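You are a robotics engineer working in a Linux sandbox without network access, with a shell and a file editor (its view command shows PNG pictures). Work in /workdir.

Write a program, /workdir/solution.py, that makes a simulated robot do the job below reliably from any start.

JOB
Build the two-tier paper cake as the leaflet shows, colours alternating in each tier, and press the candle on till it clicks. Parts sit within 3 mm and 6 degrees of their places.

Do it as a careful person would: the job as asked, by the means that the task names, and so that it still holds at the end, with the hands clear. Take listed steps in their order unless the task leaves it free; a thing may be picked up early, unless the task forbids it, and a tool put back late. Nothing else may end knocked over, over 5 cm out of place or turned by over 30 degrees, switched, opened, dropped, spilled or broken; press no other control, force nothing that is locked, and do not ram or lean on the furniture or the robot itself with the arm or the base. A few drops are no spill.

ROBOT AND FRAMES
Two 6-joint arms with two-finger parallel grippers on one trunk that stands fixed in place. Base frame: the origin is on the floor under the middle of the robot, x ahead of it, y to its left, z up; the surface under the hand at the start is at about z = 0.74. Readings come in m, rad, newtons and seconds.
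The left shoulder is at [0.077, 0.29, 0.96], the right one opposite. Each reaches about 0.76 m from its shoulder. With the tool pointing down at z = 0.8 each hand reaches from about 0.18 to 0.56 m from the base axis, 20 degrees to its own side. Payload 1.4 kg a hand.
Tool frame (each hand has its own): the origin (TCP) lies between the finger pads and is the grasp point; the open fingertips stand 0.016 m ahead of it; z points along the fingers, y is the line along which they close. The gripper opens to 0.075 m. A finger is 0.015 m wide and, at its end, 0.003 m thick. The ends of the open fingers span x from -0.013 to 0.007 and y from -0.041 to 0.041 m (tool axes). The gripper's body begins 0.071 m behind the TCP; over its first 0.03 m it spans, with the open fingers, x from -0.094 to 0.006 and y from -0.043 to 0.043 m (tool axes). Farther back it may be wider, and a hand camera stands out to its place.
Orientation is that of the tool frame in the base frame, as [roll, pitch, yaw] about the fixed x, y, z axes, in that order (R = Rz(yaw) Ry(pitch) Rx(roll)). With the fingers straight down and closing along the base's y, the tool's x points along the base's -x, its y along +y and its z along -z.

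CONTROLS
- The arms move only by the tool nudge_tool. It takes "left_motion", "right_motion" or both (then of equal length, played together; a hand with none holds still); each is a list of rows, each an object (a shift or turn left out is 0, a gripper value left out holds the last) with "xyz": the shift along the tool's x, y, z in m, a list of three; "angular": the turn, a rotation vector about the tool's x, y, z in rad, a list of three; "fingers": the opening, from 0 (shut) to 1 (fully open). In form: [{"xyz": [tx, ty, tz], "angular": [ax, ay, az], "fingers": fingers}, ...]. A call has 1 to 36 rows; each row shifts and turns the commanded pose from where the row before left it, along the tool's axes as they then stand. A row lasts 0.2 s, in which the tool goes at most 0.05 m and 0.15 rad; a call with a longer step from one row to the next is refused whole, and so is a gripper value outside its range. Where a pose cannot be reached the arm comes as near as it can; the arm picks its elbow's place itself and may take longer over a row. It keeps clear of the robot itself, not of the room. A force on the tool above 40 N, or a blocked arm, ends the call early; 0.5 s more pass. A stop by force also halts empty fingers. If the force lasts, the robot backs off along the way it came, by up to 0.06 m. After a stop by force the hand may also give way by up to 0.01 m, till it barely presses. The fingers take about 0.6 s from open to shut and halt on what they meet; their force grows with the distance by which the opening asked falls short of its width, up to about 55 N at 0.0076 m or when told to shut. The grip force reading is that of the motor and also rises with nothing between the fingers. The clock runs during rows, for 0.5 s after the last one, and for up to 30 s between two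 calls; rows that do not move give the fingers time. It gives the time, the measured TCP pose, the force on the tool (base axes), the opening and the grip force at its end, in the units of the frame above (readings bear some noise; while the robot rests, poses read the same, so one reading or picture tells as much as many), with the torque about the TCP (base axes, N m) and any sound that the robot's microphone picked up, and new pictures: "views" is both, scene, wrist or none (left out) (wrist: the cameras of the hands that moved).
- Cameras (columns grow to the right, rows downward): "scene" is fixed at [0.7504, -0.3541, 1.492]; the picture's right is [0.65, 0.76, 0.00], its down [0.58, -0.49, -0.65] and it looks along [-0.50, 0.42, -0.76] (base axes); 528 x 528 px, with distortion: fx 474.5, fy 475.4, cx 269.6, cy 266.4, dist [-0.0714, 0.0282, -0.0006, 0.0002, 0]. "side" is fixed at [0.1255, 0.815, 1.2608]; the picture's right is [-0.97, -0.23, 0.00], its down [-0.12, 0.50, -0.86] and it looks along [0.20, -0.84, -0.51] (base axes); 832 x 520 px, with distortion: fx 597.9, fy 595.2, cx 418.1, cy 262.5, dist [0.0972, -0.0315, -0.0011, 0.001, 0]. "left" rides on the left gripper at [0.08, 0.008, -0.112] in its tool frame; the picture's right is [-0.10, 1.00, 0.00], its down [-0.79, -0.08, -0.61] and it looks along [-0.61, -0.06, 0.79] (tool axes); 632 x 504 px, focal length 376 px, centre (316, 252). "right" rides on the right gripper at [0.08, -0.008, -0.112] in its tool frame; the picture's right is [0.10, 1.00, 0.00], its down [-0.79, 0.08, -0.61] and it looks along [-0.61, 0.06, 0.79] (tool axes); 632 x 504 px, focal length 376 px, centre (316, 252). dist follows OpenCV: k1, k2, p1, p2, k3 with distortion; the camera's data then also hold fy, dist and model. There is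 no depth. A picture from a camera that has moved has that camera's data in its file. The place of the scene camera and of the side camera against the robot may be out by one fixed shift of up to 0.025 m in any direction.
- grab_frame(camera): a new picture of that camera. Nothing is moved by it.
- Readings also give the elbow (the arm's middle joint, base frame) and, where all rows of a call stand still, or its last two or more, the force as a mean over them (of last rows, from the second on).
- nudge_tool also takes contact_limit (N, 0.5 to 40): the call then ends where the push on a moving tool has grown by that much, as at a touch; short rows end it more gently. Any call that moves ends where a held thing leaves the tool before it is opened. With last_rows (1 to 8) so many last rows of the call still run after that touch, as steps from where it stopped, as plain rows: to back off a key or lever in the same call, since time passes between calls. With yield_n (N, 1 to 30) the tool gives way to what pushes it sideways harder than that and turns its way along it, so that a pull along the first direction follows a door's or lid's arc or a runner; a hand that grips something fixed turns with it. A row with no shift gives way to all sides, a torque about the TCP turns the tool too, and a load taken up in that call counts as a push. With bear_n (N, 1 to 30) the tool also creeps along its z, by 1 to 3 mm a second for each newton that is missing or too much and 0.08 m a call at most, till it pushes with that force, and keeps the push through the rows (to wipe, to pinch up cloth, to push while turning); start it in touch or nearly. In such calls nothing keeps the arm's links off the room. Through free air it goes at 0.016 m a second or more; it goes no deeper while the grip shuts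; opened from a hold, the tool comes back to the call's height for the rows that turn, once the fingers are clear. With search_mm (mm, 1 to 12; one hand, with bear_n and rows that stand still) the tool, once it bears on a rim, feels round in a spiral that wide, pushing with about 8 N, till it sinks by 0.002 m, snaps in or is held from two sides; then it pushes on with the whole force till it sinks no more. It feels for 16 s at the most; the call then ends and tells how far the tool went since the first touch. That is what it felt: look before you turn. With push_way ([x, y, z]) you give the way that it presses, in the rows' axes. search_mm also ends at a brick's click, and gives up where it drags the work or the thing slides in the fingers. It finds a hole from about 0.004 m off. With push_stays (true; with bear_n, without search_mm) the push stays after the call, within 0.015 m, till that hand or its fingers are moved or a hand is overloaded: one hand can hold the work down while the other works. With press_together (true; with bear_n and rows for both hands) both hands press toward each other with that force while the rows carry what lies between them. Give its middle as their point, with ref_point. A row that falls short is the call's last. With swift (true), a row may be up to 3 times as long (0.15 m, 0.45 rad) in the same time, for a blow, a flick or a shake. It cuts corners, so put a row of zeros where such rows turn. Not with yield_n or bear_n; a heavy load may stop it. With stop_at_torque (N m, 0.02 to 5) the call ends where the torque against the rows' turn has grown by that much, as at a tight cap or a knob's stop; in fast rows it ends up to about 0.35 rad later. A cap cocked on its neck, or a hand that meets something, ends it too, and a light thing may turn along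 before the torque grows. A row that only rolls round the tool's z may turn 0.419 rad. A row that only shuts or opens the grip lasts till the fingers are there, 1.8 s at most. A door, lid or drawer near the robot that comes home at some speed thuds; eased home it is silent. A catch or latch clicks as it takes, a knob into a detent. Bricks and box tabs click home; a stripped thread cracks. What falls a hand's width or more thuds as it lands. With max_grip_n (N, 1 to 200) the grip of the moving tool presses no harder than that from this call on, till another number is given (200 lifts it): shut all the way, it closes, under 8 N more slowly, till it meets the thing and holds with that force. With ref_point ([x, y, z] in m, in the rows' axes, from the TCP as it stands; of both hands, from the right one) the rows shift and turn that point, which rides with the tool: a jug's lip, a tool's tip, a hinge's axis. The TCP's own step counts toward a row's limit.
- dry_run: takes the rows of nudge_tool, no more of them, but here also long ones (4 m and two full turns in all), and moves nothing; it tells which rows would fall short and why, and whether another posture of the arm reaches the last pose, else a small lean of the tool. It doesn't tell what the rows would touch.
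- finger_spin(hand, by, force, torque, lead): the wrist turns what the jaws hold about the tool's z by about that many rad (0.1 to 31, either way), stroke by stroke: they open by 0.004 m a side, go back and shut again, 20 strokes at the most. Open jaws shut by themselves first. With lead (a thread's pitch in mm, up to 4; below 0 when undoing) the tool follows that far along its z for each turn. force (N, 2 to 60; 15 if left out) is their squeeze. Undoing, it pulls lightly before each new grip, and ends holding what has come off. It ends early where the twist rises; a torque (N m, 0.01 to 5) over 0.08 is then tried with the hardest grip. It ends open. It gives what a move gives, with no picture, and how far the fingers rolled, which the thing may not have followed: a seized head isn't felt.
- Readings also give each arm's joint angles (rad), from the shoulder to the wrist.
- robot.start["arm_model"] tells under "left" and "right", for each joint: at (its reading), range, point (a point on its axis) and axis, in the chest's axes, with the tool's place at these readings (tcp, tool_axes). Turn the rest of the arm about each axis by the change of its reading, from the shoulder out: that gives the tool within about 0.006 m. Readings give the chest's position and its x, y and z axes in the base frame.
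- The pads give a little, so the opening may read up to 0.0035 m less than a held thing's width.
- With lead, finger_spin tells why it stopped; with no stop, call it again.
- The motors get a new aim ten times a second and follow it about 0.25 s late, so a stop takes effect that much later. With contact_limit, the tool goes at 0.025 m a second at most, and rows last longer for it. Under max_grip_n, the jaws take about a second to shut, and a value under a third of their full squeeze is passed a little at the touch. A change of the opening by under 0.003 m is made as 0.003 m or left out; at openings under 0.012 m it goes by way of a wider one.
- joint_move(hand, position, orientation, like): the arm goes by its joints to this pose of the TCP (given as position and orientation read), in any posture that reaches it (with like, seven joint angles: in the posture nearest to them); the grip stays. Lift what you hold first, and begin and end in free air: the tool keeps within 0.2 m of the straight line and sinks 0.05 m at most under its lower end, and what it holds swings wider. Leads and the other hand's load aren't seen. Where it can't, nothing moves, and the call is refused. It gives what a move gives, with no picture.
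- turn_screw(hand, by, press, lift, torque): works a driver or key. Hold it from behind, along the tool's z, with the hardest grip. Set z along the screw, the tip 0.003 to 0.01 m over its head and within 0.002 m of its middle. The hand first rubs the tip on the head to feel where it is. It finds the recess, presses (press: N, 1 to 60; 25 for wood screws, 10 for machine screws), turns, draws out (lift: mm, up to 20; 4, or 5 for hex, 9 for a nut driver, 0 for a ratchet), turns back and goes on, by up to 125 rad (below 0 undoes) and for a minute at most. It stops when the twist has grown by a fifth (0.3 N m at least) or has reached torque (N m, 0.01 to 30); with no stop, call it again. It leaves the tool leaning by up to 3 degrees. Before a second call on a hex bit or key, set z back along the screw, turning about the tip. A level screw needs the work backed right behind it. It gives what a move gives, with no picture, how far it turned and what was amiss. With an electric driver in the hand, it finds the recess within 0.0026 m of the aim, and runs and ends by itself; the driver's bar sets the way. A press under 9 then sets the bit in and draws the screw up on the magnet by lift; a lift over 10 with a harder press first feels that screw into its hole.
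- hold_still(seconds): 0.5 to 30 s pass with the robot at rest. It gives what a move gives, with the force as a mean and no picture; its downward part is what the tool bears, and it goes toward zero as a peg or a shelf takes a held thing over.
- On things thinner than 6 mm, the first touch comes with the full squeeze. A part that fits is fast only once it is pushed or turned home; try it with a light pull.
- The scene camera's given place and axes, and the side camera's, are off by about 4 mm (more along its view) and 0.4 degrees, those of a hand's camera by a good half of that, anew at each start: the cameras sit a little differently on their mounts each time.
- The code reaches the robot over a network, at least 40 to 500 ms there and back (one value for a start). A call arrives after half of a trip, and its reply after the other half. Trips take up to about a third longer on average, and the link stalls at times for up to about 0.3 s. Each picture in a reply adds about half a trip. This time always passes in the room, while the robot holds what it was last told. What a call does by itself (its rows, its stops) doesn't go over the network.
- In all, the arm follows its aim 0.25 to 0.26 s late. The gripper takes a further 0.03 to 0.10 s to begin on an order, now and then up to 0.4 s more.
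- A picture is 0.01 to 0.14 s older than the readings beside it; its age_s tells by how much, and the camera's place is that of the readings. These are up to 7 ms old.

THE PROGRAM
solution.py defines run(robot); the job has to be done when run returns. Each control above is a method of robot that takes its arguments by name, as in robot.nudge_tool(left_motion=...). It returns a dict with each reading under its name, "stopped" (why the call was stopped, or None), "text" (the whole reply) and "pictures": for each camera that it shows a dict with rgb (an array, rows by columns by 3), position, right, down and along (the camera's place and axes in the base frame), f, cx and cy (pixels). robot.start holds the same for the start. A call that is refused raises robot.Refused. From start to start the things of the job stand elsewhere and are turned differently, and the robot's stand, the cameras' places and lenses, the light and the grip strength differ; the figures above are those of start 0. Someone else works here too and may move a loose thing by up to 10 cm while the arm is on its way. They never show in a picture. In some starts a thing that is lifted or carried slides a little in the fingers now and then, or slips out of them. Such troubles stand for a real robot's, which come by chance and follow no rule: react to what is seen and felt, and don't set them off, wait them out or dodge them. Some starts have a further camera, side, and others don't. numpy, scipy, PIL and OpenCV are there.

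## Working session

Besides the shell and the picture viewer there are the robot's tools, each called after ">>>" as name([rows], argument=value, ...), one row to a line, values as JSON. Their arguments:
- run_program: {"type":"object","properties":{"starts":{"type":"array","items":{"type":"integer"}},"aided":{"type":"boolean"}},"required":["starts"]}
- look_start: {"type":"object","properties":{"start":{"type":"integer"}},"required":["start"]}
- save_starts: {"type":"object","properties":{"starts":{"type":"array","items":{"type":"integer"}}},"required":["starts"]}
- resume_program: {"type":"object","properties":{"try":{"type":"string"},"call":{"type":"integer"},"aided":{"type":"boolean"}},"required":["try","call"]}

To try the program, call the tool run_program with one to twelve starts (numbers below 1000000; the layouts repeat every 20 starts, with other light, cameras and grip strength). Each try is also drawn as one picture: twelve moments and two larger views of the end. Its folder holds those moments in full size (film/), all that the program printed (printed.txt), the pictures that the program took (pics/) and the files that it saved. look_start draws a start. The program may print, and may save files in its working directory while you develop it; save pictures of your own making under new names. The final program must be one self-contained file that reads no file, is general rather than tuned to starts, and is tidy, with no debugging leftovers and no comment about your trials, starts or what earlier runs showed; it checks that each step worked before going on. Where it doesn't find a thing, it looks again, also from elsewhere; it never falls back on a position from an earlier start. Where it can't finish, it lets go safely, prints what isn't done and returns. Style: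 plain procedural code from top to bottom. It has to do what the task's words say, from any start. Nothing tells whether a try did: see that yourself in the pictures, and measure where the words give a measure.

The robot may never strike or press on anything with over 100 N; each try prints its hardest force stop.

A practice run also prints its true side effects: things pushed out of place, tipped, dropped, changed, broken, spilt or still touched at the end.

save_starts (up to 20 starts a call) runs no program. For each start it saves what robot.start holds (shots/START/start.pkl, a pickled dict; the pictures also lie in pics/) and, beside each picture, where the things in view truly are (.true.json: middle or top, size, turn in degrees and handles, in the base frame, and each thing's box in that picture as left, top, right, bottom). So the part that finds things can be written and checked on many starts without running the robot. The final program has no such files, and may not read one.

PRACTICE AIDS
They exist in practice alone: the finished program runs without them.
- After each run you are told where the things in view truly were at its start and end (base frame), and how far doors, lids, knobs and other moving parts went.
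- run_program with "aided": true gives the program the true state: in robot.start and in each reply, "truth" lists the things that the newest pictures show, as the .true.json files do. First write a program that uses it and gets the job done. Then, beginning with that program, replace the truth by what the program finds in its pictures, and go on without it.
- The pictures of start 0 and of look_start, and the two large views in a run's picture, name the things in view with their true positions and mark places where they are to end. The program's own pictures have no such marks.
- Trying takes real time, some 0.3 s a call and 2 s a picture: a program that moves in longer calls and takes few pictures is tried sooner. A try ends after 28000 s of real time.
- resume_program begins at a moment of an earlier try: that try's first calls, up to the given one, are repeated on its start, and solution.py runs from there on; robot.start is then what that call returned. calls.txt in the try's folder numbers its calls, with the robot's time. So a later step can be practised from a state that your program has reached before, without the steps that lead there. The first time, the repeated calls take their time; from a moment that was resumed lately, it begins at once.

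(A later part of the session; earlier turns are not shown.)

View /workdir/start0/pics/000_scene.png

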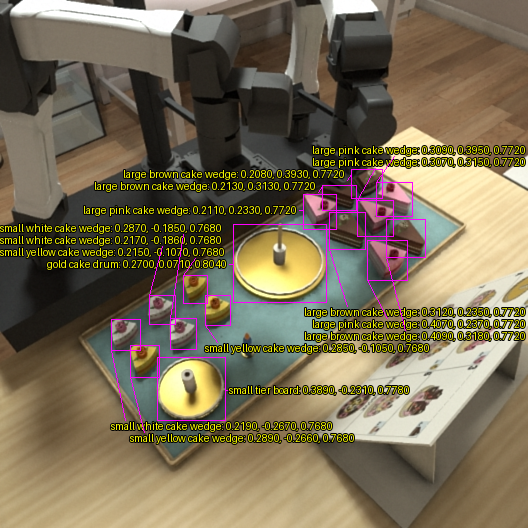

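View /workdir/tmp/e3_27_left.png

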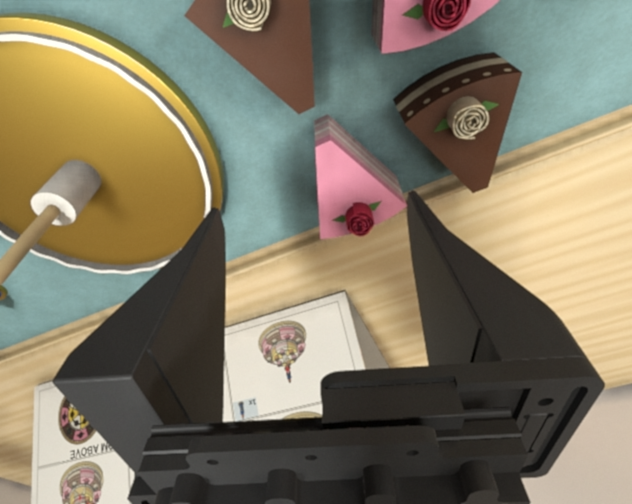

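View /workdir/tmp/e3_45_right.png

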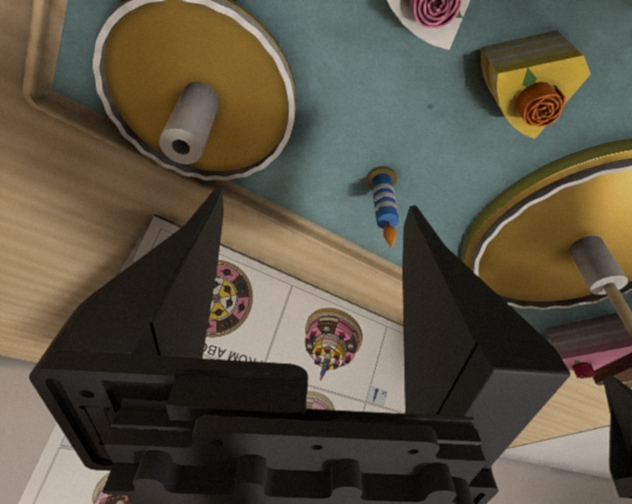

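```bash
cd /workdir; cat dev/e3.py; cat dev/kin2.py; cat dev/col2.py; cat dev/mont.py; cat dev/tab.py; python3 dev/tab.py | head -60
```

```text
def run(robot):
    setup(robot)
    tr={t['name']:np.array(t['centre']) for t in robot.start['truth']}
    D=tr['gold cake drum'];B=tr['small tier board']
    jmove(robot,'right',pose([0.3,-0.3,0.97]));jmove(robot,'left',pose([0.36,0.2,0.97]))
    for h,p in(('left',[0.36,0.55,0.85]),('right',[0.36,-0.45,0.85])):
        cmove(robot,h,pose([p[0],p[1],0.95]))
        for f in(1,0.6,0.3,0.0):
            cmove(robot,h,pose(p),fingers=f,views='wrist',hold=5)
    cmove(robot,'right',pose([0.3,-0.3,0.97]),fingers=1)
    cmove(robot,'left',pose([0.36,0.3,0.97]),fingers=0.3)
    for yl in(0,-90,90):
        cmove(robot,'left',pose([0.38,0.05,0.95],yl))
        cmove(robot,'right',pose([0.36,-0.10,0.95],90,50),views='both')
        cmove(robot,'right',pose([0.36,-0.20,0.97],0,0))
    cmove(robot,'right',pose([0.3,-0.3,0.97]))
    cmove(robot,'left',pose([0.36,0.2,0.97]),fingers=1)
    rng=np.random.default_rng(0)
    for h,c,ys in(('left',(D[0]-0.02,D[1]+0.2),(-90,80)),('left',(D[0]-0.02,D[1]+0.02),(-120,60)),('right',(B[0]-0.07,B[1]+0.06),(-70,100)),('right',(D[0]-0.06,D[1]-0.1),(-30,120))):
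        if h=='right': cmove(robot,'left',pose([0.3,0.35,0.95]))
        for y in np.linspace(*ys,8):
            p=[c[0]+rng.uniform(-.05,.05),c[1]+rng.uniform(-.04,.04),rng.uniform(0.84,0.9) if c[1]>0.25 or c[1]<-0.1 else rng.uniform(0.895,0.92)]
            cmove(robot,h,pose(p,y,rng.uniform(0,20)),views='wrist')
    save()
from vis0 import *
from scipy.optimize import least_squares
G,B,V=pickle.load(open('tmp/ba2.pkl','rb'));_,X=pickle.load(open('tmp/ba3.pkl','rb'))
def torque(a,q):
    T,Jm=a.fk(q,True);T0=np.eye(4);P=[];A=[]
    for i in range(6):
        A.append(T0[:3,:3]@a.ax[i]);P.append(T0[:3,:3]@a.pt[i]+T0[:3,3]);R=rv(a.ax[i]*(q[i]-a.at[i]));T0=T0@T_(R,a.pt[i]-R@a.pt[i])
    ms=[(1,(P[1]+P[2])/2,1.4),(2,(P[2]+P[3])/2,1.0),(3,P[4],.8),(5,T[:3,3]-.1*T[:3,2],.8)]
    return np.array([sum(m*9.81*np.cross(p-P[i],-Z)@A[i] for k,p,m in ms if k>=i) for i in range(6)])
for key in((10,'left'),(10,'right'),(4,'left'),(4,'right')):
    a=Arm(pickle.load(open(f"shots/{key[0]}/start.pkl",'rb')),key[1]);D=[]
    for v in V:
        if (v['st'],v['h'])==key: q=a.ik(v['read'],v['joints']);D.append((q,v['C'],torque(a,q)))
    for name,on in(('dq',[1,0,0,0,0]),('dq+base t',[1,1,0,0,0]),('dq+base t,r',[1,1,1,0,0]),('dq+t+sag',[1,1,0,1,0]),('dq+t,r+sag',[1,1,1,1,0]),('all+mount',[1,1,1,1,1]),('dq+t+mount',[1,1,0,0,1])):
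        sg=np.r_[[.05]*6,[.03*on[1]]*3,[.03*on[2]]*3,[.01*on[3]]*6,[.002*on[4]]*3,[.005*on[4]]*3]
        def res(z):
            x=z*sg;o=[]
            for q,C,tq in D:
                T=T_(rv(x[9:12]),x[6:9])@a.fk(q+x[:6]+x[12:18]*tq)@T_(rv(x[21:]),x[18:21]);M=C@inv(X[key])
                o+=[(T[:3,3]-M[:3,3])*1e3/.5,np.degrees(rlog(T[:3,:3]@M[:3,:3].T))/.15]
            return np.r_[np.concatenate(o),z]
        s=least_squares(res,np.zeros(24));r=s.fun[:-24].reshape(-1,6)*np.repeat([.5,.15],3)
        print(key,name.ljust(12),'rms',np.sqrt((r**2).mean(0)).round(2),' '.join(f'{v:.0f}' for v in (s.x*sg*1e3)[sg>0]))
from vis0 import *
G=pickle.load(open('tmp/ba3.pkl','rb'))[0];V=[v for v in pickle.load(open('tmp/col1.pkl','rb')) if v['q']>.6]
rng=np.random.default_rng(0);A={}
def ring(r0,r1,z,n,a=np.pi,cx=0):
    r=rng.uniform(r0,r1,n);t=rng.uniform(-a,a,n);return np.c_[cx+r*np.cos(t),r*np.sin(t),np.full(n,z)]
def feat(rgb):
    L=np.log(cv2.GaussianBlur(rgb.astype(np.float32),(0,0),1)+4);return np.dstack([L[...,0]-L[...,1],L[...,2]-L[...,1],L[...,1]])
for v in V:
    r=pickle.load(open(f"shots/{v['st']}/start.pkl",'rb'));rgb=r['pictures'][v['h']]['rgb'];B=truth_bodies(truth_start(v['st']));C=v['C'];eye=C[:3,3]
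    f=feat(rgb);m=(f[...,0]<-.1)&(f[...,1]>-.25)&(f[...,1]<.2)&(f[...,2]>4.2)
    ref=np.median(f[m],0);A.setdefault('ref',[]).append(ref[None]);f=f-ref;A.setdefault('teal',[]).append(f[m][::200])
    mb=(f[...,1]>.25)&(f[...,0]<-.2);A.setdefault('blue',[]).append(f[mb][::3])
    sol=[(T,s) for k,T in B for s in shape(k,G,np.array([.1,0,1]))[3]]+[(C@inv(v['X']),s) for s in fingers_solid(.075)]
    def take(name,T,P):
        P=P@T[:3,:3].T+T[:3,3];d=eye-P;d/=np.linalg.norm(d,axis=1)[:,None];uv,z=proj(C,P);ok=(z>0)&(uv>3).all(1)&(uv<[628,500]).all(1)
        for TT,s in sol: ok&=~hidden(P+.002*d,eye,TT,s)
        u=np.rint(uv[ok]).astype(int);A.setdefault(name,[]).append(f[u[:,1],u[:,0]])
    for k,T in B:
        if k in('pink','brown'): take(k,T,ring(.02,.055,G['LH'],20,.25));take(k+'rose',T,ring(0,.006,.053,10,cx=.069))
        elif k in('yellow','white'): take(k,T,np.vstack([ring(.015,.024,G['SH'],10,.3),ring(.048,.050,G['SH'],10,.42)]));take(k+'rose',T,ring(0,.006,.045,10,cx=.036))
        elif k=='drum':
            take('gold',T,ring(.02,.08,.012,40));take('rim',T,ring(.0883,.0887,.019,20))
            take('wood',T,np.c_[rng.uniform(.25,.27,20),rng.uniform(-.3,.3,20),np.zeros(20)]@T[:3,:3])
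        else: take('goldB',T,ring(.02,.045,.003,20))
    take('finger',C@inv(v['X']),np.array([[.012,.05,-.03],[.012,-.05,-.03]]))
for k,a in A.items():
    a=np.concatenate(a);p=np.percentile(a,[2,16,50,84,98],axis=0).T
    print(k.ljust(11),str(len(a)).rjust(6),' | '.join(' '.join(f'{x:5.2f}' for x in row) for row in p))
import pickle,cv2,numpy as np,sys
for cam in ['scene','side']:
  for part in range(2):
    ims=[]
    for s in range(part*10,part*10+10):
        d=pickle.load(open(f'shots/{s}/start.pkl','rb'))
        if cam not in d['pictures']: continue
        p=d['pictures'][cam]
        im=cv2.resize(p['rgb'][:,:,::-1],(480,int(480*p['rgb'].shape[0]/p['rgb'].shape[1])))
        c=np.zeros((480,480,3),np.uint8); c[:im.shape[0]]=im[:480]
        cv2.putText(c,str(s),(5,25),0,0.8,(0,255,0),2)
        ims.append(c)
        print(s,cam,p['rgb'].shape,p['position'],p['along'],p['f'])
    while len(ims)%4: ims.append(np.zeros((480,480,3),np.uint8))
    cv2.imwrite(f'tmp/{cam}{part}.png',np.vstack([np.hstack(ims[i:i+4]) for i in range(0,len(ims),4)]))
import json,pickle,glob,numpy as np
for s in range(20):
    T={}
    for f in glob.glob(f'shots/{s}/pics/*.true.json'):
        for t in json.load(open(f))['things']:
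            T[(t['name'],tuple(t['centre']))]=t
    d=pickle.load(open(f'shots/{s}/start.pkl','rb'))
    print('==',s,'L',d['left_position'],np.round(d['left_orientation'],2),'R',d['right_position'],np.round(d['right_orientation'],2),d['chest position'], len(T))
    out=[]
    for k,t in sorted(T.items()):
        n=''.join(w[0] for w in t['name'].split()[:2]) if 'wedge' in t['name'] else t['name']
        ex={a:b for a,b in t.items() if a not in('name','centre','size','yaw','tilt','foot_top_z','box')}
        if s<3 or 'wedge' not in t['name'] or n=='sw':
          out.append(f"{n}({t['centre'][0]:.3f},{t['centre'][1]:.3f},{t['foot_top_z'][0]:.3f},{t['yaw']:.0f}{',tilt'+str(t['tilt']) if t['tilt'] else ''}{ex if ex else ''}{t['size'] if n not in ('lb','lp','sw','sy') and s<2 else ''})")
    print(' '.join(out))
== 0 L [0.3028, 0.1412, 0.9648] [3.14 0.01 3.13] R [0.2636, -0.0722, 1.0166] [ 3.14  0.   -3.13] [0.0, 0.0, 0.9599] 16
gold cake drum(0.270,0.071,0.745,4[0.194, 0.194, 0.118]) lb(0.208,0.393,0.745,1) lb(0.213,0.313,0.745,-179) lb(0.312,0.235,0.745,-179) lb(0.409,0.318,0.745,-179) lp(0.211,0.233,0.745,1) lp(0.307,0.315,0.745,1) lp(0.309,0.395,0.745,-179) lp(0.407,0.237,0.745,1) small tier board(0.389,-0.231,0.753,-89[0.113, 0.113, 0.051]) sw(0.217,-0.186,0.745,-6) sw(0.219,-0.267,0.745,7) sw(0.287,-0.185,0.745,-3) sy(0.215,-0.107,0.745,10) sy(0.285,-0.105,0.745,-10) sy(0.289,-0.266,0.745,13)
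== 1 L [0.3402, 0.2008, 0.9641] [-3.14  0.    3.14] R [0.2902, -0.4161, 0.9609] [-3.14 -0.02  3.13] [0.0, -0.0001, 0.96] 16
gold cake drum(0.437,0.167,0.745,-114[0.194, 0.194, 0.118]) lb(0.335,0.422,0.745,178) lb(0.335,0.502,0.745,-2) lb(0.431,0.339,0.745,178) lb(0.531,0.416,0.745,178) lp(0.330,0.342,0.745,-2) lp(0.430,0.419,0.745,-2) lp(0.436,0.499,0.745,178) lp(0.526,0.336,0.745,-2) small tier board(0.502,-0.157,0.744,-49,tilt8[0.113, 0.113, 0.051]) sw(0.312,-0.158,0.745,4) sw(0.314,-0.078,0.745,-9) sw(0.370,-0.308,0.740,79) sy(0.317,0.002,0.745,7) sy(0.382,-0.161,0.745,10) sy(0.387,0.000,0.745,-13)
== 2 L [0.3338, 0.2129, 0.9631] [3.13 0.   3.14] R [0.2739, -0.4496, 1.02] [-3.14  0.    3.14] [0.0, 0.0001, 0.9598] 16
gold cake drum(0.493,0.075,0.745,-92) lb(0.384,0.407,0.745,-2) lb(0.385,0.327,0.745,178) lb(0.480,0.244,0.745,178) lb(0.581,0.320,0.745,178) lp(0.379,0.247,0.745,-2) lp(0.479,0.324,0.745,-2) lp(0.485,0.404,0.745,178) lp(0.575,0.240,0.745,-2) small tier board(0.557,-0.247,0.742,-78,tilt8) sw(0.359,-0.253,0.745,4) sw(0.362,-0.172,0.745,-9) sw(0.432,-0.175,0.745,-6) sy(0.364,-0.093,0.745,7) sy(0.429,-0.256,0.745,10) sy(0.434,-0.095,0.745,-13)
== 3 L [0.3058, 0.2515, 0.9626] [3.14 0.01 3.14] R [0.2645, -0.0514, 1.0078] [ 3.13 -0.   -3.12] [0.0, 0.0, 0.9599] 16
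gold cake drum(0.384,0.113,0.745,-88) small tier board(0.443,-0.185,0.753,-88) sw(0.271,-0.144,0.745,-5) sw(0.274,-0.224,0.745,8) sw(0.340,-0.141,0.745,-2)
== 4 L [0.3206, 0.2342, 0.9947] [3.13 0.01 3.14] R [0.3223, -0.0857, 0.9641] [ 3.14  0.01 -3.13] [0.0, 0.0001, 0.96] 16
gold cake drum(0.338,0.089,0.745,-94) small tier board(0.387,-0.228,0.753,-74) sw(0.194,-0.235,0.745,2) sw(0.199,-0.154,0.745,-11) sw(0.269,-0.159,0.745,-8)
== 5 L [0.2973, 0.2616, 1.0117] [3.14 0.   3.14] R [0.3038, -0.3913, 0.9617] [-3.14 -0.01  3.14] [-0.0001, -0.0, 0.96] 16
gold cake drum(0.383,0.175,0.745,-17) small tier board(0.500,-0.133,0.753,-11) sw(0.312,-0.077,0.745,-5) sw(0.315,-0.158,0.745,8) sw(0.382,-0.075,0.745,-2)
== 6 L [0.2379, 0.4942, 0.96] [ 3.14 -0.01 -3.13] R [0.3192, -0.0977, 0.9651] [ 3.14  0.01 -3.13] [0.0, 0.0002, 0.9601] 16
gold cake drum(0.441,0.109,0.745,-107) small tier board(0.537,-0.188,0.753,-91) sw(0.365,-0.219,0.745,5) sw(0.366,-0.138,0.745,-8) sw(0.436,-0.139,0.745,-5)
== 7 L [0.3118, 0.2446, 0.9641] [3.14 0.01 3.14] R [0.2857, -0.4265, 1.0078] [-3.14 -0.01  3.13] [0.0001, -0.0002, 0.9601] 16
gold cake drum(0.440,0.098,0.745,179) small tier board(0.487,-0.177,0.753,-90) sw(0.316,-0.208,0.745,6) sw(0.317,-0.128,0.745,-7) sw(0.387,-0.128,0.745,-4)
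== 8 L [0.3486, 0.3349, 0.9647] [-3.14  0.    3.13] R [0.2701, -0.0115, 0.9655] [ 3.13 -0.   -3.13] [0.0001, 0.0, 0.9601] 16
gold cake drum(0.310,0.136,0.745,-173) small tier board(0.408,-0.174,0.753,-85) sw(0.212,-0.199,0.745,5) sw(0.214,-0.118,0.745,-8) sw(0.284,-0.120,0.745,-5)
== 9 L [0.2671, 0.0581, 0.9639] [3.14 0.01 3.13] R [0.3179, -0.2327, 0.9628] [ 3.14  0.   -3.14] [0.0001, 0.0002, 0.96] 16
gold cake drum(0.438,-0.029,0.745,-88) small tier board(0.496,-0.327,0.753,-88) sw(0.324,-0.285,0.745,-5) sw(0.327,-0.365,0.745,8) sw(0.394,-0.282,0.745,-2)
== 10 L [0.3474, 0.1876, 0.9637] [3.14 0.01 3.13] R [0.2666, -0.0515, 0.964] [ 3.14  0.   -3.13] [-0.0, -0.0, 0.9601] 16
gold cake drum(0.385,0.097,0.745,-90) small tier board(0.432,-0.203,0.753,-90) sw(0.261,-0.235,0.745,6) sw(0.261,-0.155,0.745,-7) sw(0.331,-0.155,0.745,-4)
== 11 L [0.3367, 0.2072, 0.9631] [3.14 0.01 3.14] R [0.2995, -0.1419, 0.9634] [ 3.13 -0.   -3.13] [-0.0001, -0.0001, 0.9601] 16
gold cake drum(0.326,0.060,0.745,-88) small tier board(0.387,-0.238,0.753,-88) sw(0.214,-0.197,0.745,-5) sw(0.217,-0.277,0.745,8) sw(0.284,-0.194,0.745,-2)
== 12 L [0.2929, 0.1593, 1.0051] [-3.13 -0.    3.14] R [0.3139, -0.1087, 0.9632] [ 3.13 -0.   -3.13] [0.0001, 0.0002, 0.9601] 16
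gold cake drum(0.447,0.093,0.745,-90) small tier board(0.519,-0.245,0.742,-32,tilt7) sw(0.325,-0.159,0.745,-7) sw(0.326,-0.240,0.745,6) sw(0.395,-0.159,0.745,-4)
== 13 L [0.2385, 0.4868, 0.9601] [ 3.14 -0.01 -3.14] R [0.2815, -0.4347, 0.962] [-3.14 -0.02  3.13] [0.0001, 0.0, 0.96] 16
gold cake drum(0.550,0.110,0.745,-90) small tier board(0.622,-0.193,0.753,171) sw(0.427,-0.222,0.745,6) sw(0.427,-0.141,0.745,-7) sw(0.657,-0.073,0.745,1)
== 14 L [0.2976, 0.1551, 1.0026] [3.14 0.01 3.14] R [0.2704, -0.4464, 0.9586] [-3.14 -0.02  3.13] [0.0, -0.0001, 0.96] 16
gold cake drum(0.505,0.076,0.745,-90) small tier board(0.552,-0.224,0.753,-90) sw(0.381,-0.255,0.745,6) sw(0.381,-0.175,0.745,-7) sw(0.451,-0.175,0.745,-4)
== 15 L [0.3072, 0.1273, 1.0059] [-3.13  0.    3.13] R [0.2992, -0.1442, 1.0081] [ 3.13 -0.   -3.13] [0.0001, 0.0001, 0.9599] 16
gold cake drum(0.493,0.063,0.745,-90) small tier board(0.559,-0.225,0.753,-71) sw(0.367,-0.269,0.745,6) sw(0.368,-0.188,0.745,-7) sw(0.438,-0.189,0.745,-4)
== 16 L [0.3359, 0.2085, 0.9632] [3.14 0.   3.14] R [0.2702, -0.0265, 0.9645] [ 3.14  0.   -3.12] [-0.0002, -0.0002, 0.9599] 16
gold cake drum(0.391,0.130,0.745,-90) small tier board(0.440,-0.134,0.744,88,tilt8) sw(0.270,-0.122,0.745,-7) sw(0.271,-0.203,0.745,6) sw(0.340,-0.122,0.745,-4)
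== 17 L [0.3396, 0.2037, 0.9625] [3.14 0.   3.14] R [0.2646, -0.0703, 1.001] [-3.14  0.01 -3.13] [-0.0002, -0.0, 0.9599] 16
gold cake drum(0.400,0.119,0.745,-92) small tier board(0.465,-0.207,0.743,68,tilt8) sw(0.266,-0.209,0.745,4) sw(0.269,-0.128,0.745,-9) sw(0.339,-0.131,0.745,-6)
== 18 L [0.2778, 0.185, 1.0216] [-3.13 -0.    3.14] R [0.3153, -0.1019, 0.9641] [ 3.13 -0.   -3.13] [-0.0001, 0.0001, 0.9601] 16
gold cake drum(0.388,0.093,0.745,-88) small tier board(0.449,-0.204,0.753,-88) sw(0.276,-0.163,0.745,-5) sw(0.279,-0.244,0.745,8) sw(0.346,-0.160,0.745,-2)
== 19 L [0.2555, 0.4725, 0.9813] [ 3.14 -0.01 -3.13] R [0.271, -0.4517, 1.0194] [-3.14 -0.    3.13] [0.0001, -0.0002, 0.9602] 16
gold cake drum(0.512,0.069,0.745,102) small tier board(0.587,-0.232,0.753,-92) sw(0.415,-0.258,0.745,4) sw(0.418,-0.178,0.745,-9) sw(0.487,-0.180,0.745,-6)
```

```bash
cd /workdir; cat dev/e2.py; head -c 5000 runs/004_start10/printed.txt; ls runs/005_start4 runs/005_start4/film | head -40; python3 -c "
import pickle
d=pickle.load(open('shots/0/start.pkl','rb'))
print(d.keys()); print(d['arm_model']); print({k:(v if k!='rgb' else v.shape) for k,v in d['pictures']['left'].items()})
"
```

```text
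def run(robot):
    s=robot.start
    H=('left','right')
    A={h:Arm(s,h) for h in H}
    Q={}
    for h,y in zip(H,(0.25,-0.25)):
        G=pose([0.40,y,0.90])
        r=robot.joint_move(hand=h,position=G[:3,3].tolist(),orientation=Rot.from_matrix(G[:3,:3]).as_euler('xyz').tolist())
        CMD[h]=G;Q[h]=A[h].ik(G,joints(r,h))
        print(r['text'])
    out=[]
    def step(dq,n=1,still=0,tag=''):
        m={}
        for h in H:
            Q[h]=Q[h]+dq;G=A[h].fk(Q[h]);m[h+'_motion']=rows_between(CMD[h],G,n=n)+[{'xyz':[0,0,0]}]*still;CMD[h]=G
        r=robot.nudge_tool(**m)
        rec(r,tag)
    def rec(r,tag):
        out.append((tag,r['time_s'],{h:(Q[h].copy(),A[h].ik(read(r,h),Q[h]),r[h+'_wrist_force'],r[h+'_moment']) for h in H}))
    step(np.zeros(6),tag='zero')
    for i,d in enumerate([0.008,0.012,0.012,0.025,0.02,0.025]):
        for sg in [1]*6+[-1]*12+[1]*6:
            step(np.eye(6)[i]*d*sg,tag=f'j{i}')
        rec(robot.hold_still(seconds=2),'hold')
    pickle.dump(out,open('id.pkl','wb'))
time_s: 1.0
left_position: [0.3891, 0.2507, 0.9015]
left_orientation: [3.131, -0.035, -3.105]
left_wrist_force: [-1.4, 1.9, -2.4]
left_moment: [-0.07, 0.14, 0.07]
left_finger_gap: 0.075
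left_grasp_force: 0.0
left_joint angles: [0.129, 0.466, 0.0, 1.567, 1.143, 1.576, 0.168]
left_elbow: [0.1979, 0.2818, 1.1958]
right_position: [0.2664, -0.0515, 0.964]
right_orientation: [3.14, 0.004, -3.124]
right_wrist_force: [-0.1, 0.0, -0.2]
right_moment: [0.0, 0.01, 0.01]
right_finger_gap: 0.075
right_grasp_force: 0.0
right_joint angles: [0.784, 0.309, 0.0, 1.531, 1.299, 1.571, 0.766]
right_elbow: [0.1311, -0.2292, 1.2108]
chest position: [0.0001, 0.0001, 0.9601]
chest axes: [[1.0, 0.0, -0.0001], [0.0, 1.0, -0.0001], [0.0001, 0.0001, 1.0]]
time_s: 2.4
left_position: [0.394, 0.2522, 0.9004]
left_orientation: [3.135, -0.014, -3.129]
left_wrist_force: [-2.5, 0.9, -0.8]
left_moment: [0.06, -0.02, 0.01]
left_finger_gap: 0.075
left_grasp_force: 0.1
left_joint angles: [0.126, 0.468, 0.0, 1.567, 1.124, 1.576, 0.138]
left_elbow: [0.1979, 0.2818, 1.1958]
right_position: [0.3977, -0.2498, 0.9054]
right_orientation: [-3.14, 0.002, 3.081]
right_wrist_force: [-1.4, -1.4, 0.4]
right_moment: [0.02, 0.07, -0.05]
right_finger_gap: 0.075
right_grasp_force: 0.1
right_joint angles: [0.126, 0.459, 0.0, 1.555, 1.126, 1.573, 0.185]
right_elbow: [0.1961, -0.2831, 1.1969]
chest position: [-0.0, -0.0001, 0.9601]
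chest axes: [[1.0, -0.0001, 0.0], [0.0001, 1.0, 0.0], [0.0, 0.0, 1.0]]
runs/005_start4:
calls.txt
film
film.png
log.pkl
pics
printed.txt
solution.py

runs/005_start4/film:
00_0s.png
01_13s.png
02_27s.png
03_47s.png
04_69s.png
05_81s.png
06_95s.png
07_107s.png
08_126s.png
09_151s.png
10_174s.png
11_190s.png
dict_keys(['stopped', 'text', 'time_s', 'left_position', 'left_orientation', 'left_wrist_force', 'left_moment', 'left_finger_gap', 'left_grasp_force', 'left_joint angles', 'left_elbow', 'right_position', 'right_orientation', 'right_wrist_force', 'right_moment', 'right_finger_gap', 'right_grasp_force', 'right_joint angles', 'right_elbow', 'chest position', 'chest axes', 'pictures', 'arm_model'])
{'left': {'at': [0.50946, 0.20944, 0.0, 1.65318, 1.27322, 1.57621, 0.50004], 'range': [[-2.58309, 3.01942], [-1.53589, 2.05949], [0.0, 0.0], [0.03491, 3.05433], [-1.53589, 1.53589], [0.03491, 3.10669], [-2.05949, 2.05949]], 'point': [[0.06, 0.3, -0.0409], [0.0774, 0.2902, 0.0], [0.0774, 0.2902, 0.0], [0.1254, 0.2635, 0.2582], [0.3453, 0.1406, 0.2452], [0.3801, 0.1212, 0.1714], [0.3459, 0.1405, 0.1359]], 'axis': [[0.0, 0.0, -1.0], [0.4877, 0.873, 0.0], [0.0, 0.0, 0.0], [0.4877, 0.873, 0.0], [0.4877, 0.873, 0.0], [0.873, -0.4877, 0.0058], [-0.0077, -0.0019, 1.0]], 'slides': [False, False, False, False, False, False, False], 'tcp': [0.3029, 0.1412, 0.0046], 'tool_axes': [[-0.9999, 0.0095, -0.0077], [0.0095, 1.0, 0.002], [0.0077, 0.0019, -1.0]]}, 'right': {'at': [0.74543, 0.2536, 0.0, 1.39207, 1.48911, 1.57149, 0.73409], 'range': [[-2.58309, 3.01942], [-1.53589, 2.05949], [0.0, 0.0], [0.03491, 3.05433], [-1.53589, 1.53589], [0.03491, 3.10669], [-2.05949, 2.05949]], 'point': [[0.06, -0.3, -0.0409], [0.0747, -0.2864, 0.0], [0.0747, -0.2864, 0.0], [0.1234, -0.2415, 0.2556], [0.3062, -0.0727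, 0.2971], [0.3356, -0.0456, 0.2233], [0.3068, -0.0723, 0.1878]], 'axis': [[0.0, 0.0, 1.0], [-0.6783, 0.7348, 0.0], [0.0, 0.0, 0.0], [-0.6783, 0.7348, 0.0], [-0.6783, 0.7348, 0.0], [-0.7348, -0.6783, -0.0068], [0.0054, 0.0041, -1.0]], 'slides': [False, False, False, False, False, False, False], 'tcp': [0.2635, -0.0722, 0.0565], 'tool_axes': [[-0.9999, -0.0114, -0.0055], [-0.0114, 0.9999, 0.004], [0.0054, 0.0041, -1.0]]}}
{'position': array([0.2219, 0.1498, 1.0756]), 'right': array([0.1053, 0.9945, 0.0044]), 'down': array([ 0.782 , -0.0855,  0.6174]), 'along': array([ 0.6144, -0.0616, -0.7866]), 'f': 375.6, 'cx': 316.0, 'cy': 252.0, 'age_s': 0.051, 'rgb': (504, 632, 3)}
```

```bash
cd /workdir; python3 -c "
import cv2,numpy as np
a=[cv2.imread(f'tmp/e3_{i}_right.png') for i in (14,17,20)]
b=[cv2.resize(cv2.imread(f'tmp/e3_{i}_scene.png'),(632,504)) for i in (14,17,20)]
im=np.vstack([np.hstack(a),np.hstack(b)])
cv2.imwrite('tmp/m.png',(255*(im/255.)**0.6).astype(np.uint8))
"; python3 - <<'E'
import pickle,numpy as np
np.set_printoptions(precision=1,suppress=True,linewidth=160)
o=pickle.load(open('/workdir/runs/004_start10/id.pkl','rb'))
for j in (1,2,3):
    print('joint',j)
    for t,tm,d in o:
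        if t==f'j{j}': print(tm, [(round(d[h][0][j]*1e3,1),round((d[h][1][j]-d[h][0][j])*1e3,1)) for h in d])
E
```

```text
joint 1
29.6 [(np.float64(487.9), np.float64(-18.0)), (np.float64(487.8), np.float64(-20.3))]
30.5 [(np.float64(499.9), np.float64(-23.5)), (np.float64(499.8), np.float64(-21.0))]
31.5 [(np.float64(511.9), np.float64(-24.7)), (np.float64(511.8), np.float64(-20.6))]
32.4 [(np.float64(523.9), np.float64(-22.6)), (np.float64(523.8), np.float64(-20.3))]
33.4 [(np.float64(535.9), np.float64(-26.7)), (np.float64(535.8), np.float64(-19.6))]
34.3 [(np.float64(547.9), np.float64(-24.5)), (np.float64(547.8), np.float64(-18.7))]
35.2 [(np.float64(535.9), np.float64(-11.7)), (np.float64(535.8), np.float64(-3.4))]
36.1 [(np.float64(523.9), np.float64(-0.5)), (np.float64(523.8), np.float64(7.5))]
37.0 [(np.float64(511.9), np.float64(11.4)), (np.float64(511.8), np.float64(19.4))]
37.9 [(np.float64(499.9), np.float64(22.9)), (np.float64(499.8), np.float64(31.2))]
38.8 [(np.float64(487.9), np.float64(26.0)), (np.float64(487.8), np.float64(33.1))]
39.9 [(np.float64(475.9), np.float64(28.8)), (np.float64(475.8), np.float64(31.7))]
40.8 [(np.float64(463.9), np.float64(27.7)), (np.float64(463.8), np.float64(36.0))]
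41.8 [(np.float64(451.9), np.float64(32.3)), (np.float64(451.8), np.float64(34.6))]
43.0 [(np.float64(439.9), np.float64(32.3)), (np.float64(439.8), np.float64(37.0))]
44.0 [(np.float64(427.9), np.float64(34.4)), (np.float64(427.8), np.float64(36.4))]
45.1 [(np.float64(415.9), np.float64(35.2)), (np.float64(415.8), np.float64(31.1))]
46.1 [(np.float64(403.9), np.float64(33.3)), (np.float64(403.8), np.float64(32.4))]
47.1 [(np.float64(415.9), np.float64(18.1)), (np.float64(415.8), np.float64(20.0))]
48.0 [(np.float64(427.9), np.float64(6.0)), (np.float64(427.8), np.float64(8.1))]
48.9 [(np.float64(439.9), np.float64(-4.4)), (np.float64(439.8), np.float64(-3.6))]
49.9 [(np.float64(451.9), np.float64(-16.5)), (np.float64(451.8), np.float64(-14.7))]
50.8 [(np.float64(463.9), np.float64(-17.2)), (np.float64(463.8), np.float64(-14.7))]
51.7 [(np.float64(475.9), np.float64(-16.9)), (np.float64(475.8), np.float64(-12.6))]
joint 2
55.4 [(np.float64(1564.3), np.float64(-9.1)), (np.float64(1564.8), np.float64(-13.1))]
56.5 [(np.float64(1576.3), np.float64(-16.2)), (np.float64(1576.8), np.float64(-21.8))]
57.5 [(np.float64(1588.3), np.float64(-17.0)), (np.float64(1588.8), np.float64(-10.6))]
58.5 [(np.float64(1600.3), np.float64(-20.3)), (np.float64(1600.8), np.float64(-14.4))]
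59.5 [(np.float64(1612.3), np.float64(-16.5)), (np.float64(1612.8), np.float64(-14.8))]
60.4 [(np.float64(1624.3), np.float64(-20.5)), (np.float64(1624.8), np.float64(-20.9))]
61.5 [(np.float64(1612.3), np.float64(-7.8)), (np.float64(1612.8), np.float64(-9.3))]
62.4 [(np.float64(1600.3), np.float64(4.0)), (np.float64(1600.8), np.float64(2.8))]
63.3 [(np.float64(1588.3), np.float64(15.3)), (np.float64(1588.8), np.float64(13.1))]
64.3 [(np.float64(1576.3), np.float64(17.3)), (np.float64(1576.8), np.float64(12.4))]
65.2 [(np.float64(1564.3), np.float64(8.8)), (np.float64(1564.8), np.float64(15.7))]
66.1 [(np.float64(1552.3), np.float64(10.6)), (np.float64(1552.8), np.float64(17.2))]
67.1 [(np.float64(1540.3), np.float64(6.1)), (np.float64(1540.8), np.float64(11.5))]
68.0 [(np.float64(1528.3), np.float64(17.4)), (np.float64(1528.8), np.float64(2.9))]
69.0 [(np.float64(1516.3), np.float64(18.3)), (np.float64(1516.8), np.float64(8.5))]
70.0 [(np.float64(1504.3), np.float64(22.9)), (np.float64(1504.8), np.float64(2.4))]
70.9 [(np.float64(1492.3), np.float64(11.5)), (np.float64(1492.8), np.float64(11.0))]
71.8 [(np.float64(1480.3), np.float64(14.7)), (np.float64(1480.8), np.float64(10.0))]
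72.7 [(np.float64(1492.3), np.float64(-0.6)), (np.float64(1492.8), np.float64(-2.1))]
73.6 [(np.float64(1504.3), np.float64(-13.6)), (np.float64(1504.8), np.float64(-13.3))]
74.5 [(np.float64(1516.3), np.float64(-18.1)), (np.float64(1516.8), np.float64(-16.5))]
75.6 [(np.float64(1528.3), np.float64(-14.3)), (np.float64(1528.8), np.float64(-9.8))]
76.5 [(np.float64(1540.3), np.float64(-20.5)), (np.float64(1540.8), np.float64(-17.3))]
77.5 [(np.float64(1552.3), np.float64(-16.0)), (np.float64(1552.8), np.float64(-15.7))]
joint 3
81.1 [(np.float64(1138.4), np.float64(-12.2)), (np.float64(1138.1), np.float64(-15.3))]
82.0 [(np.float64(1163.4), np.float64(-13.3)), (np.float64(1163.1), np.float64(-15.6))]
83.0 [(np.float64(1188.4), np.float64(-14.1)), (np.float64(1188.1), np.float64(-11.5))]
83.9 [(np.float64(1213.4), np.float64(-15.0)), (np.float64(1213.1), np.float64(-10.2))]
84.8 [(np.float64(1238.4), np.float64(-10.0)), (np.float64(1238.1), np.float64(-15.3))]
85.7 [(np.float64(1263.4), np.float64(-5.9)), (np.float64(1263.1), np.float64(-15.0))]
86.7 [(np.float64(1238.4), np.float64(21.5)), (np.float64(1238.1), np.float64(13.3))]
87.7 [(np.float64(1213.4), np.float64(21.2)), (np.float64(1213.1), np.float64(18.2))]
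88.6 [(np.float64(1188.4), np.float64(19.4)), (np.float64(1188.1), np.float64(19.1))]
89.5 [(np.float64(1163.4), np.float64(23.0)), (np.float64(1163.1), np.float64(22.8))]
90.4 [(np.float64(1138.4), np.float64(20.2)), (np.float64(1138.1), np.float64(19.7))]
91.4 [(np.float64(1113.4), np.float64(20.6)), (np.float64(1113.1), np.float64(16.9))]
92.4 [(np.float64(1088.4), np.float64(29.1)), (np.float64(1088.1), np.float64(18.0))]
93.3 [(np.float64(1063.4), np.float64(24.0)), (np.float64(1063.1), np.float64(20.7))]
94.2 [(np.float64(1038.4), np.float64(24.0)), (np.float64(1038.1), np.float64(20.4))]
95.2 [(np.float64(1013.4), np.float64(23.6)), (np.float64(1013.1), np.float64(25.3))]
96.1 [(np.float64(988.4), np.float64(22.6)), (np.float64(988.1), np.float64(26.2))]
97.1 [(np.float64(963.4), np.float64(29.2)), (np.float64(963.1), np.float64(19.7))]
98.0 [(np.float64(988.4), np.float64(-0.3)), (np.float64(988.1), np.float64(-3.6))]
99.0 [(np.float64(1013.4), np.float64(-8.6)), (np.float64(1013.1), np.float64(-1.7))]
100.0 [(np.float64(1038.4), np.float64(-10.4)), (np.float64(1038.1), np.float64(-5.0))]
100.9 [(np.float64(1063.4), np.float64(-4.1)), (np.float64(1063.1), np.float64(-1.4))]
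101.8 [(np.float64(1088.4), np.float64(-7.5)), (np.float64(1088.1), np.float64(-0.9))]
102.9 [(np.float64(1113.4), np.float64(1.0)), (np.float64(1113.1), np.float64(-3.2))]
```

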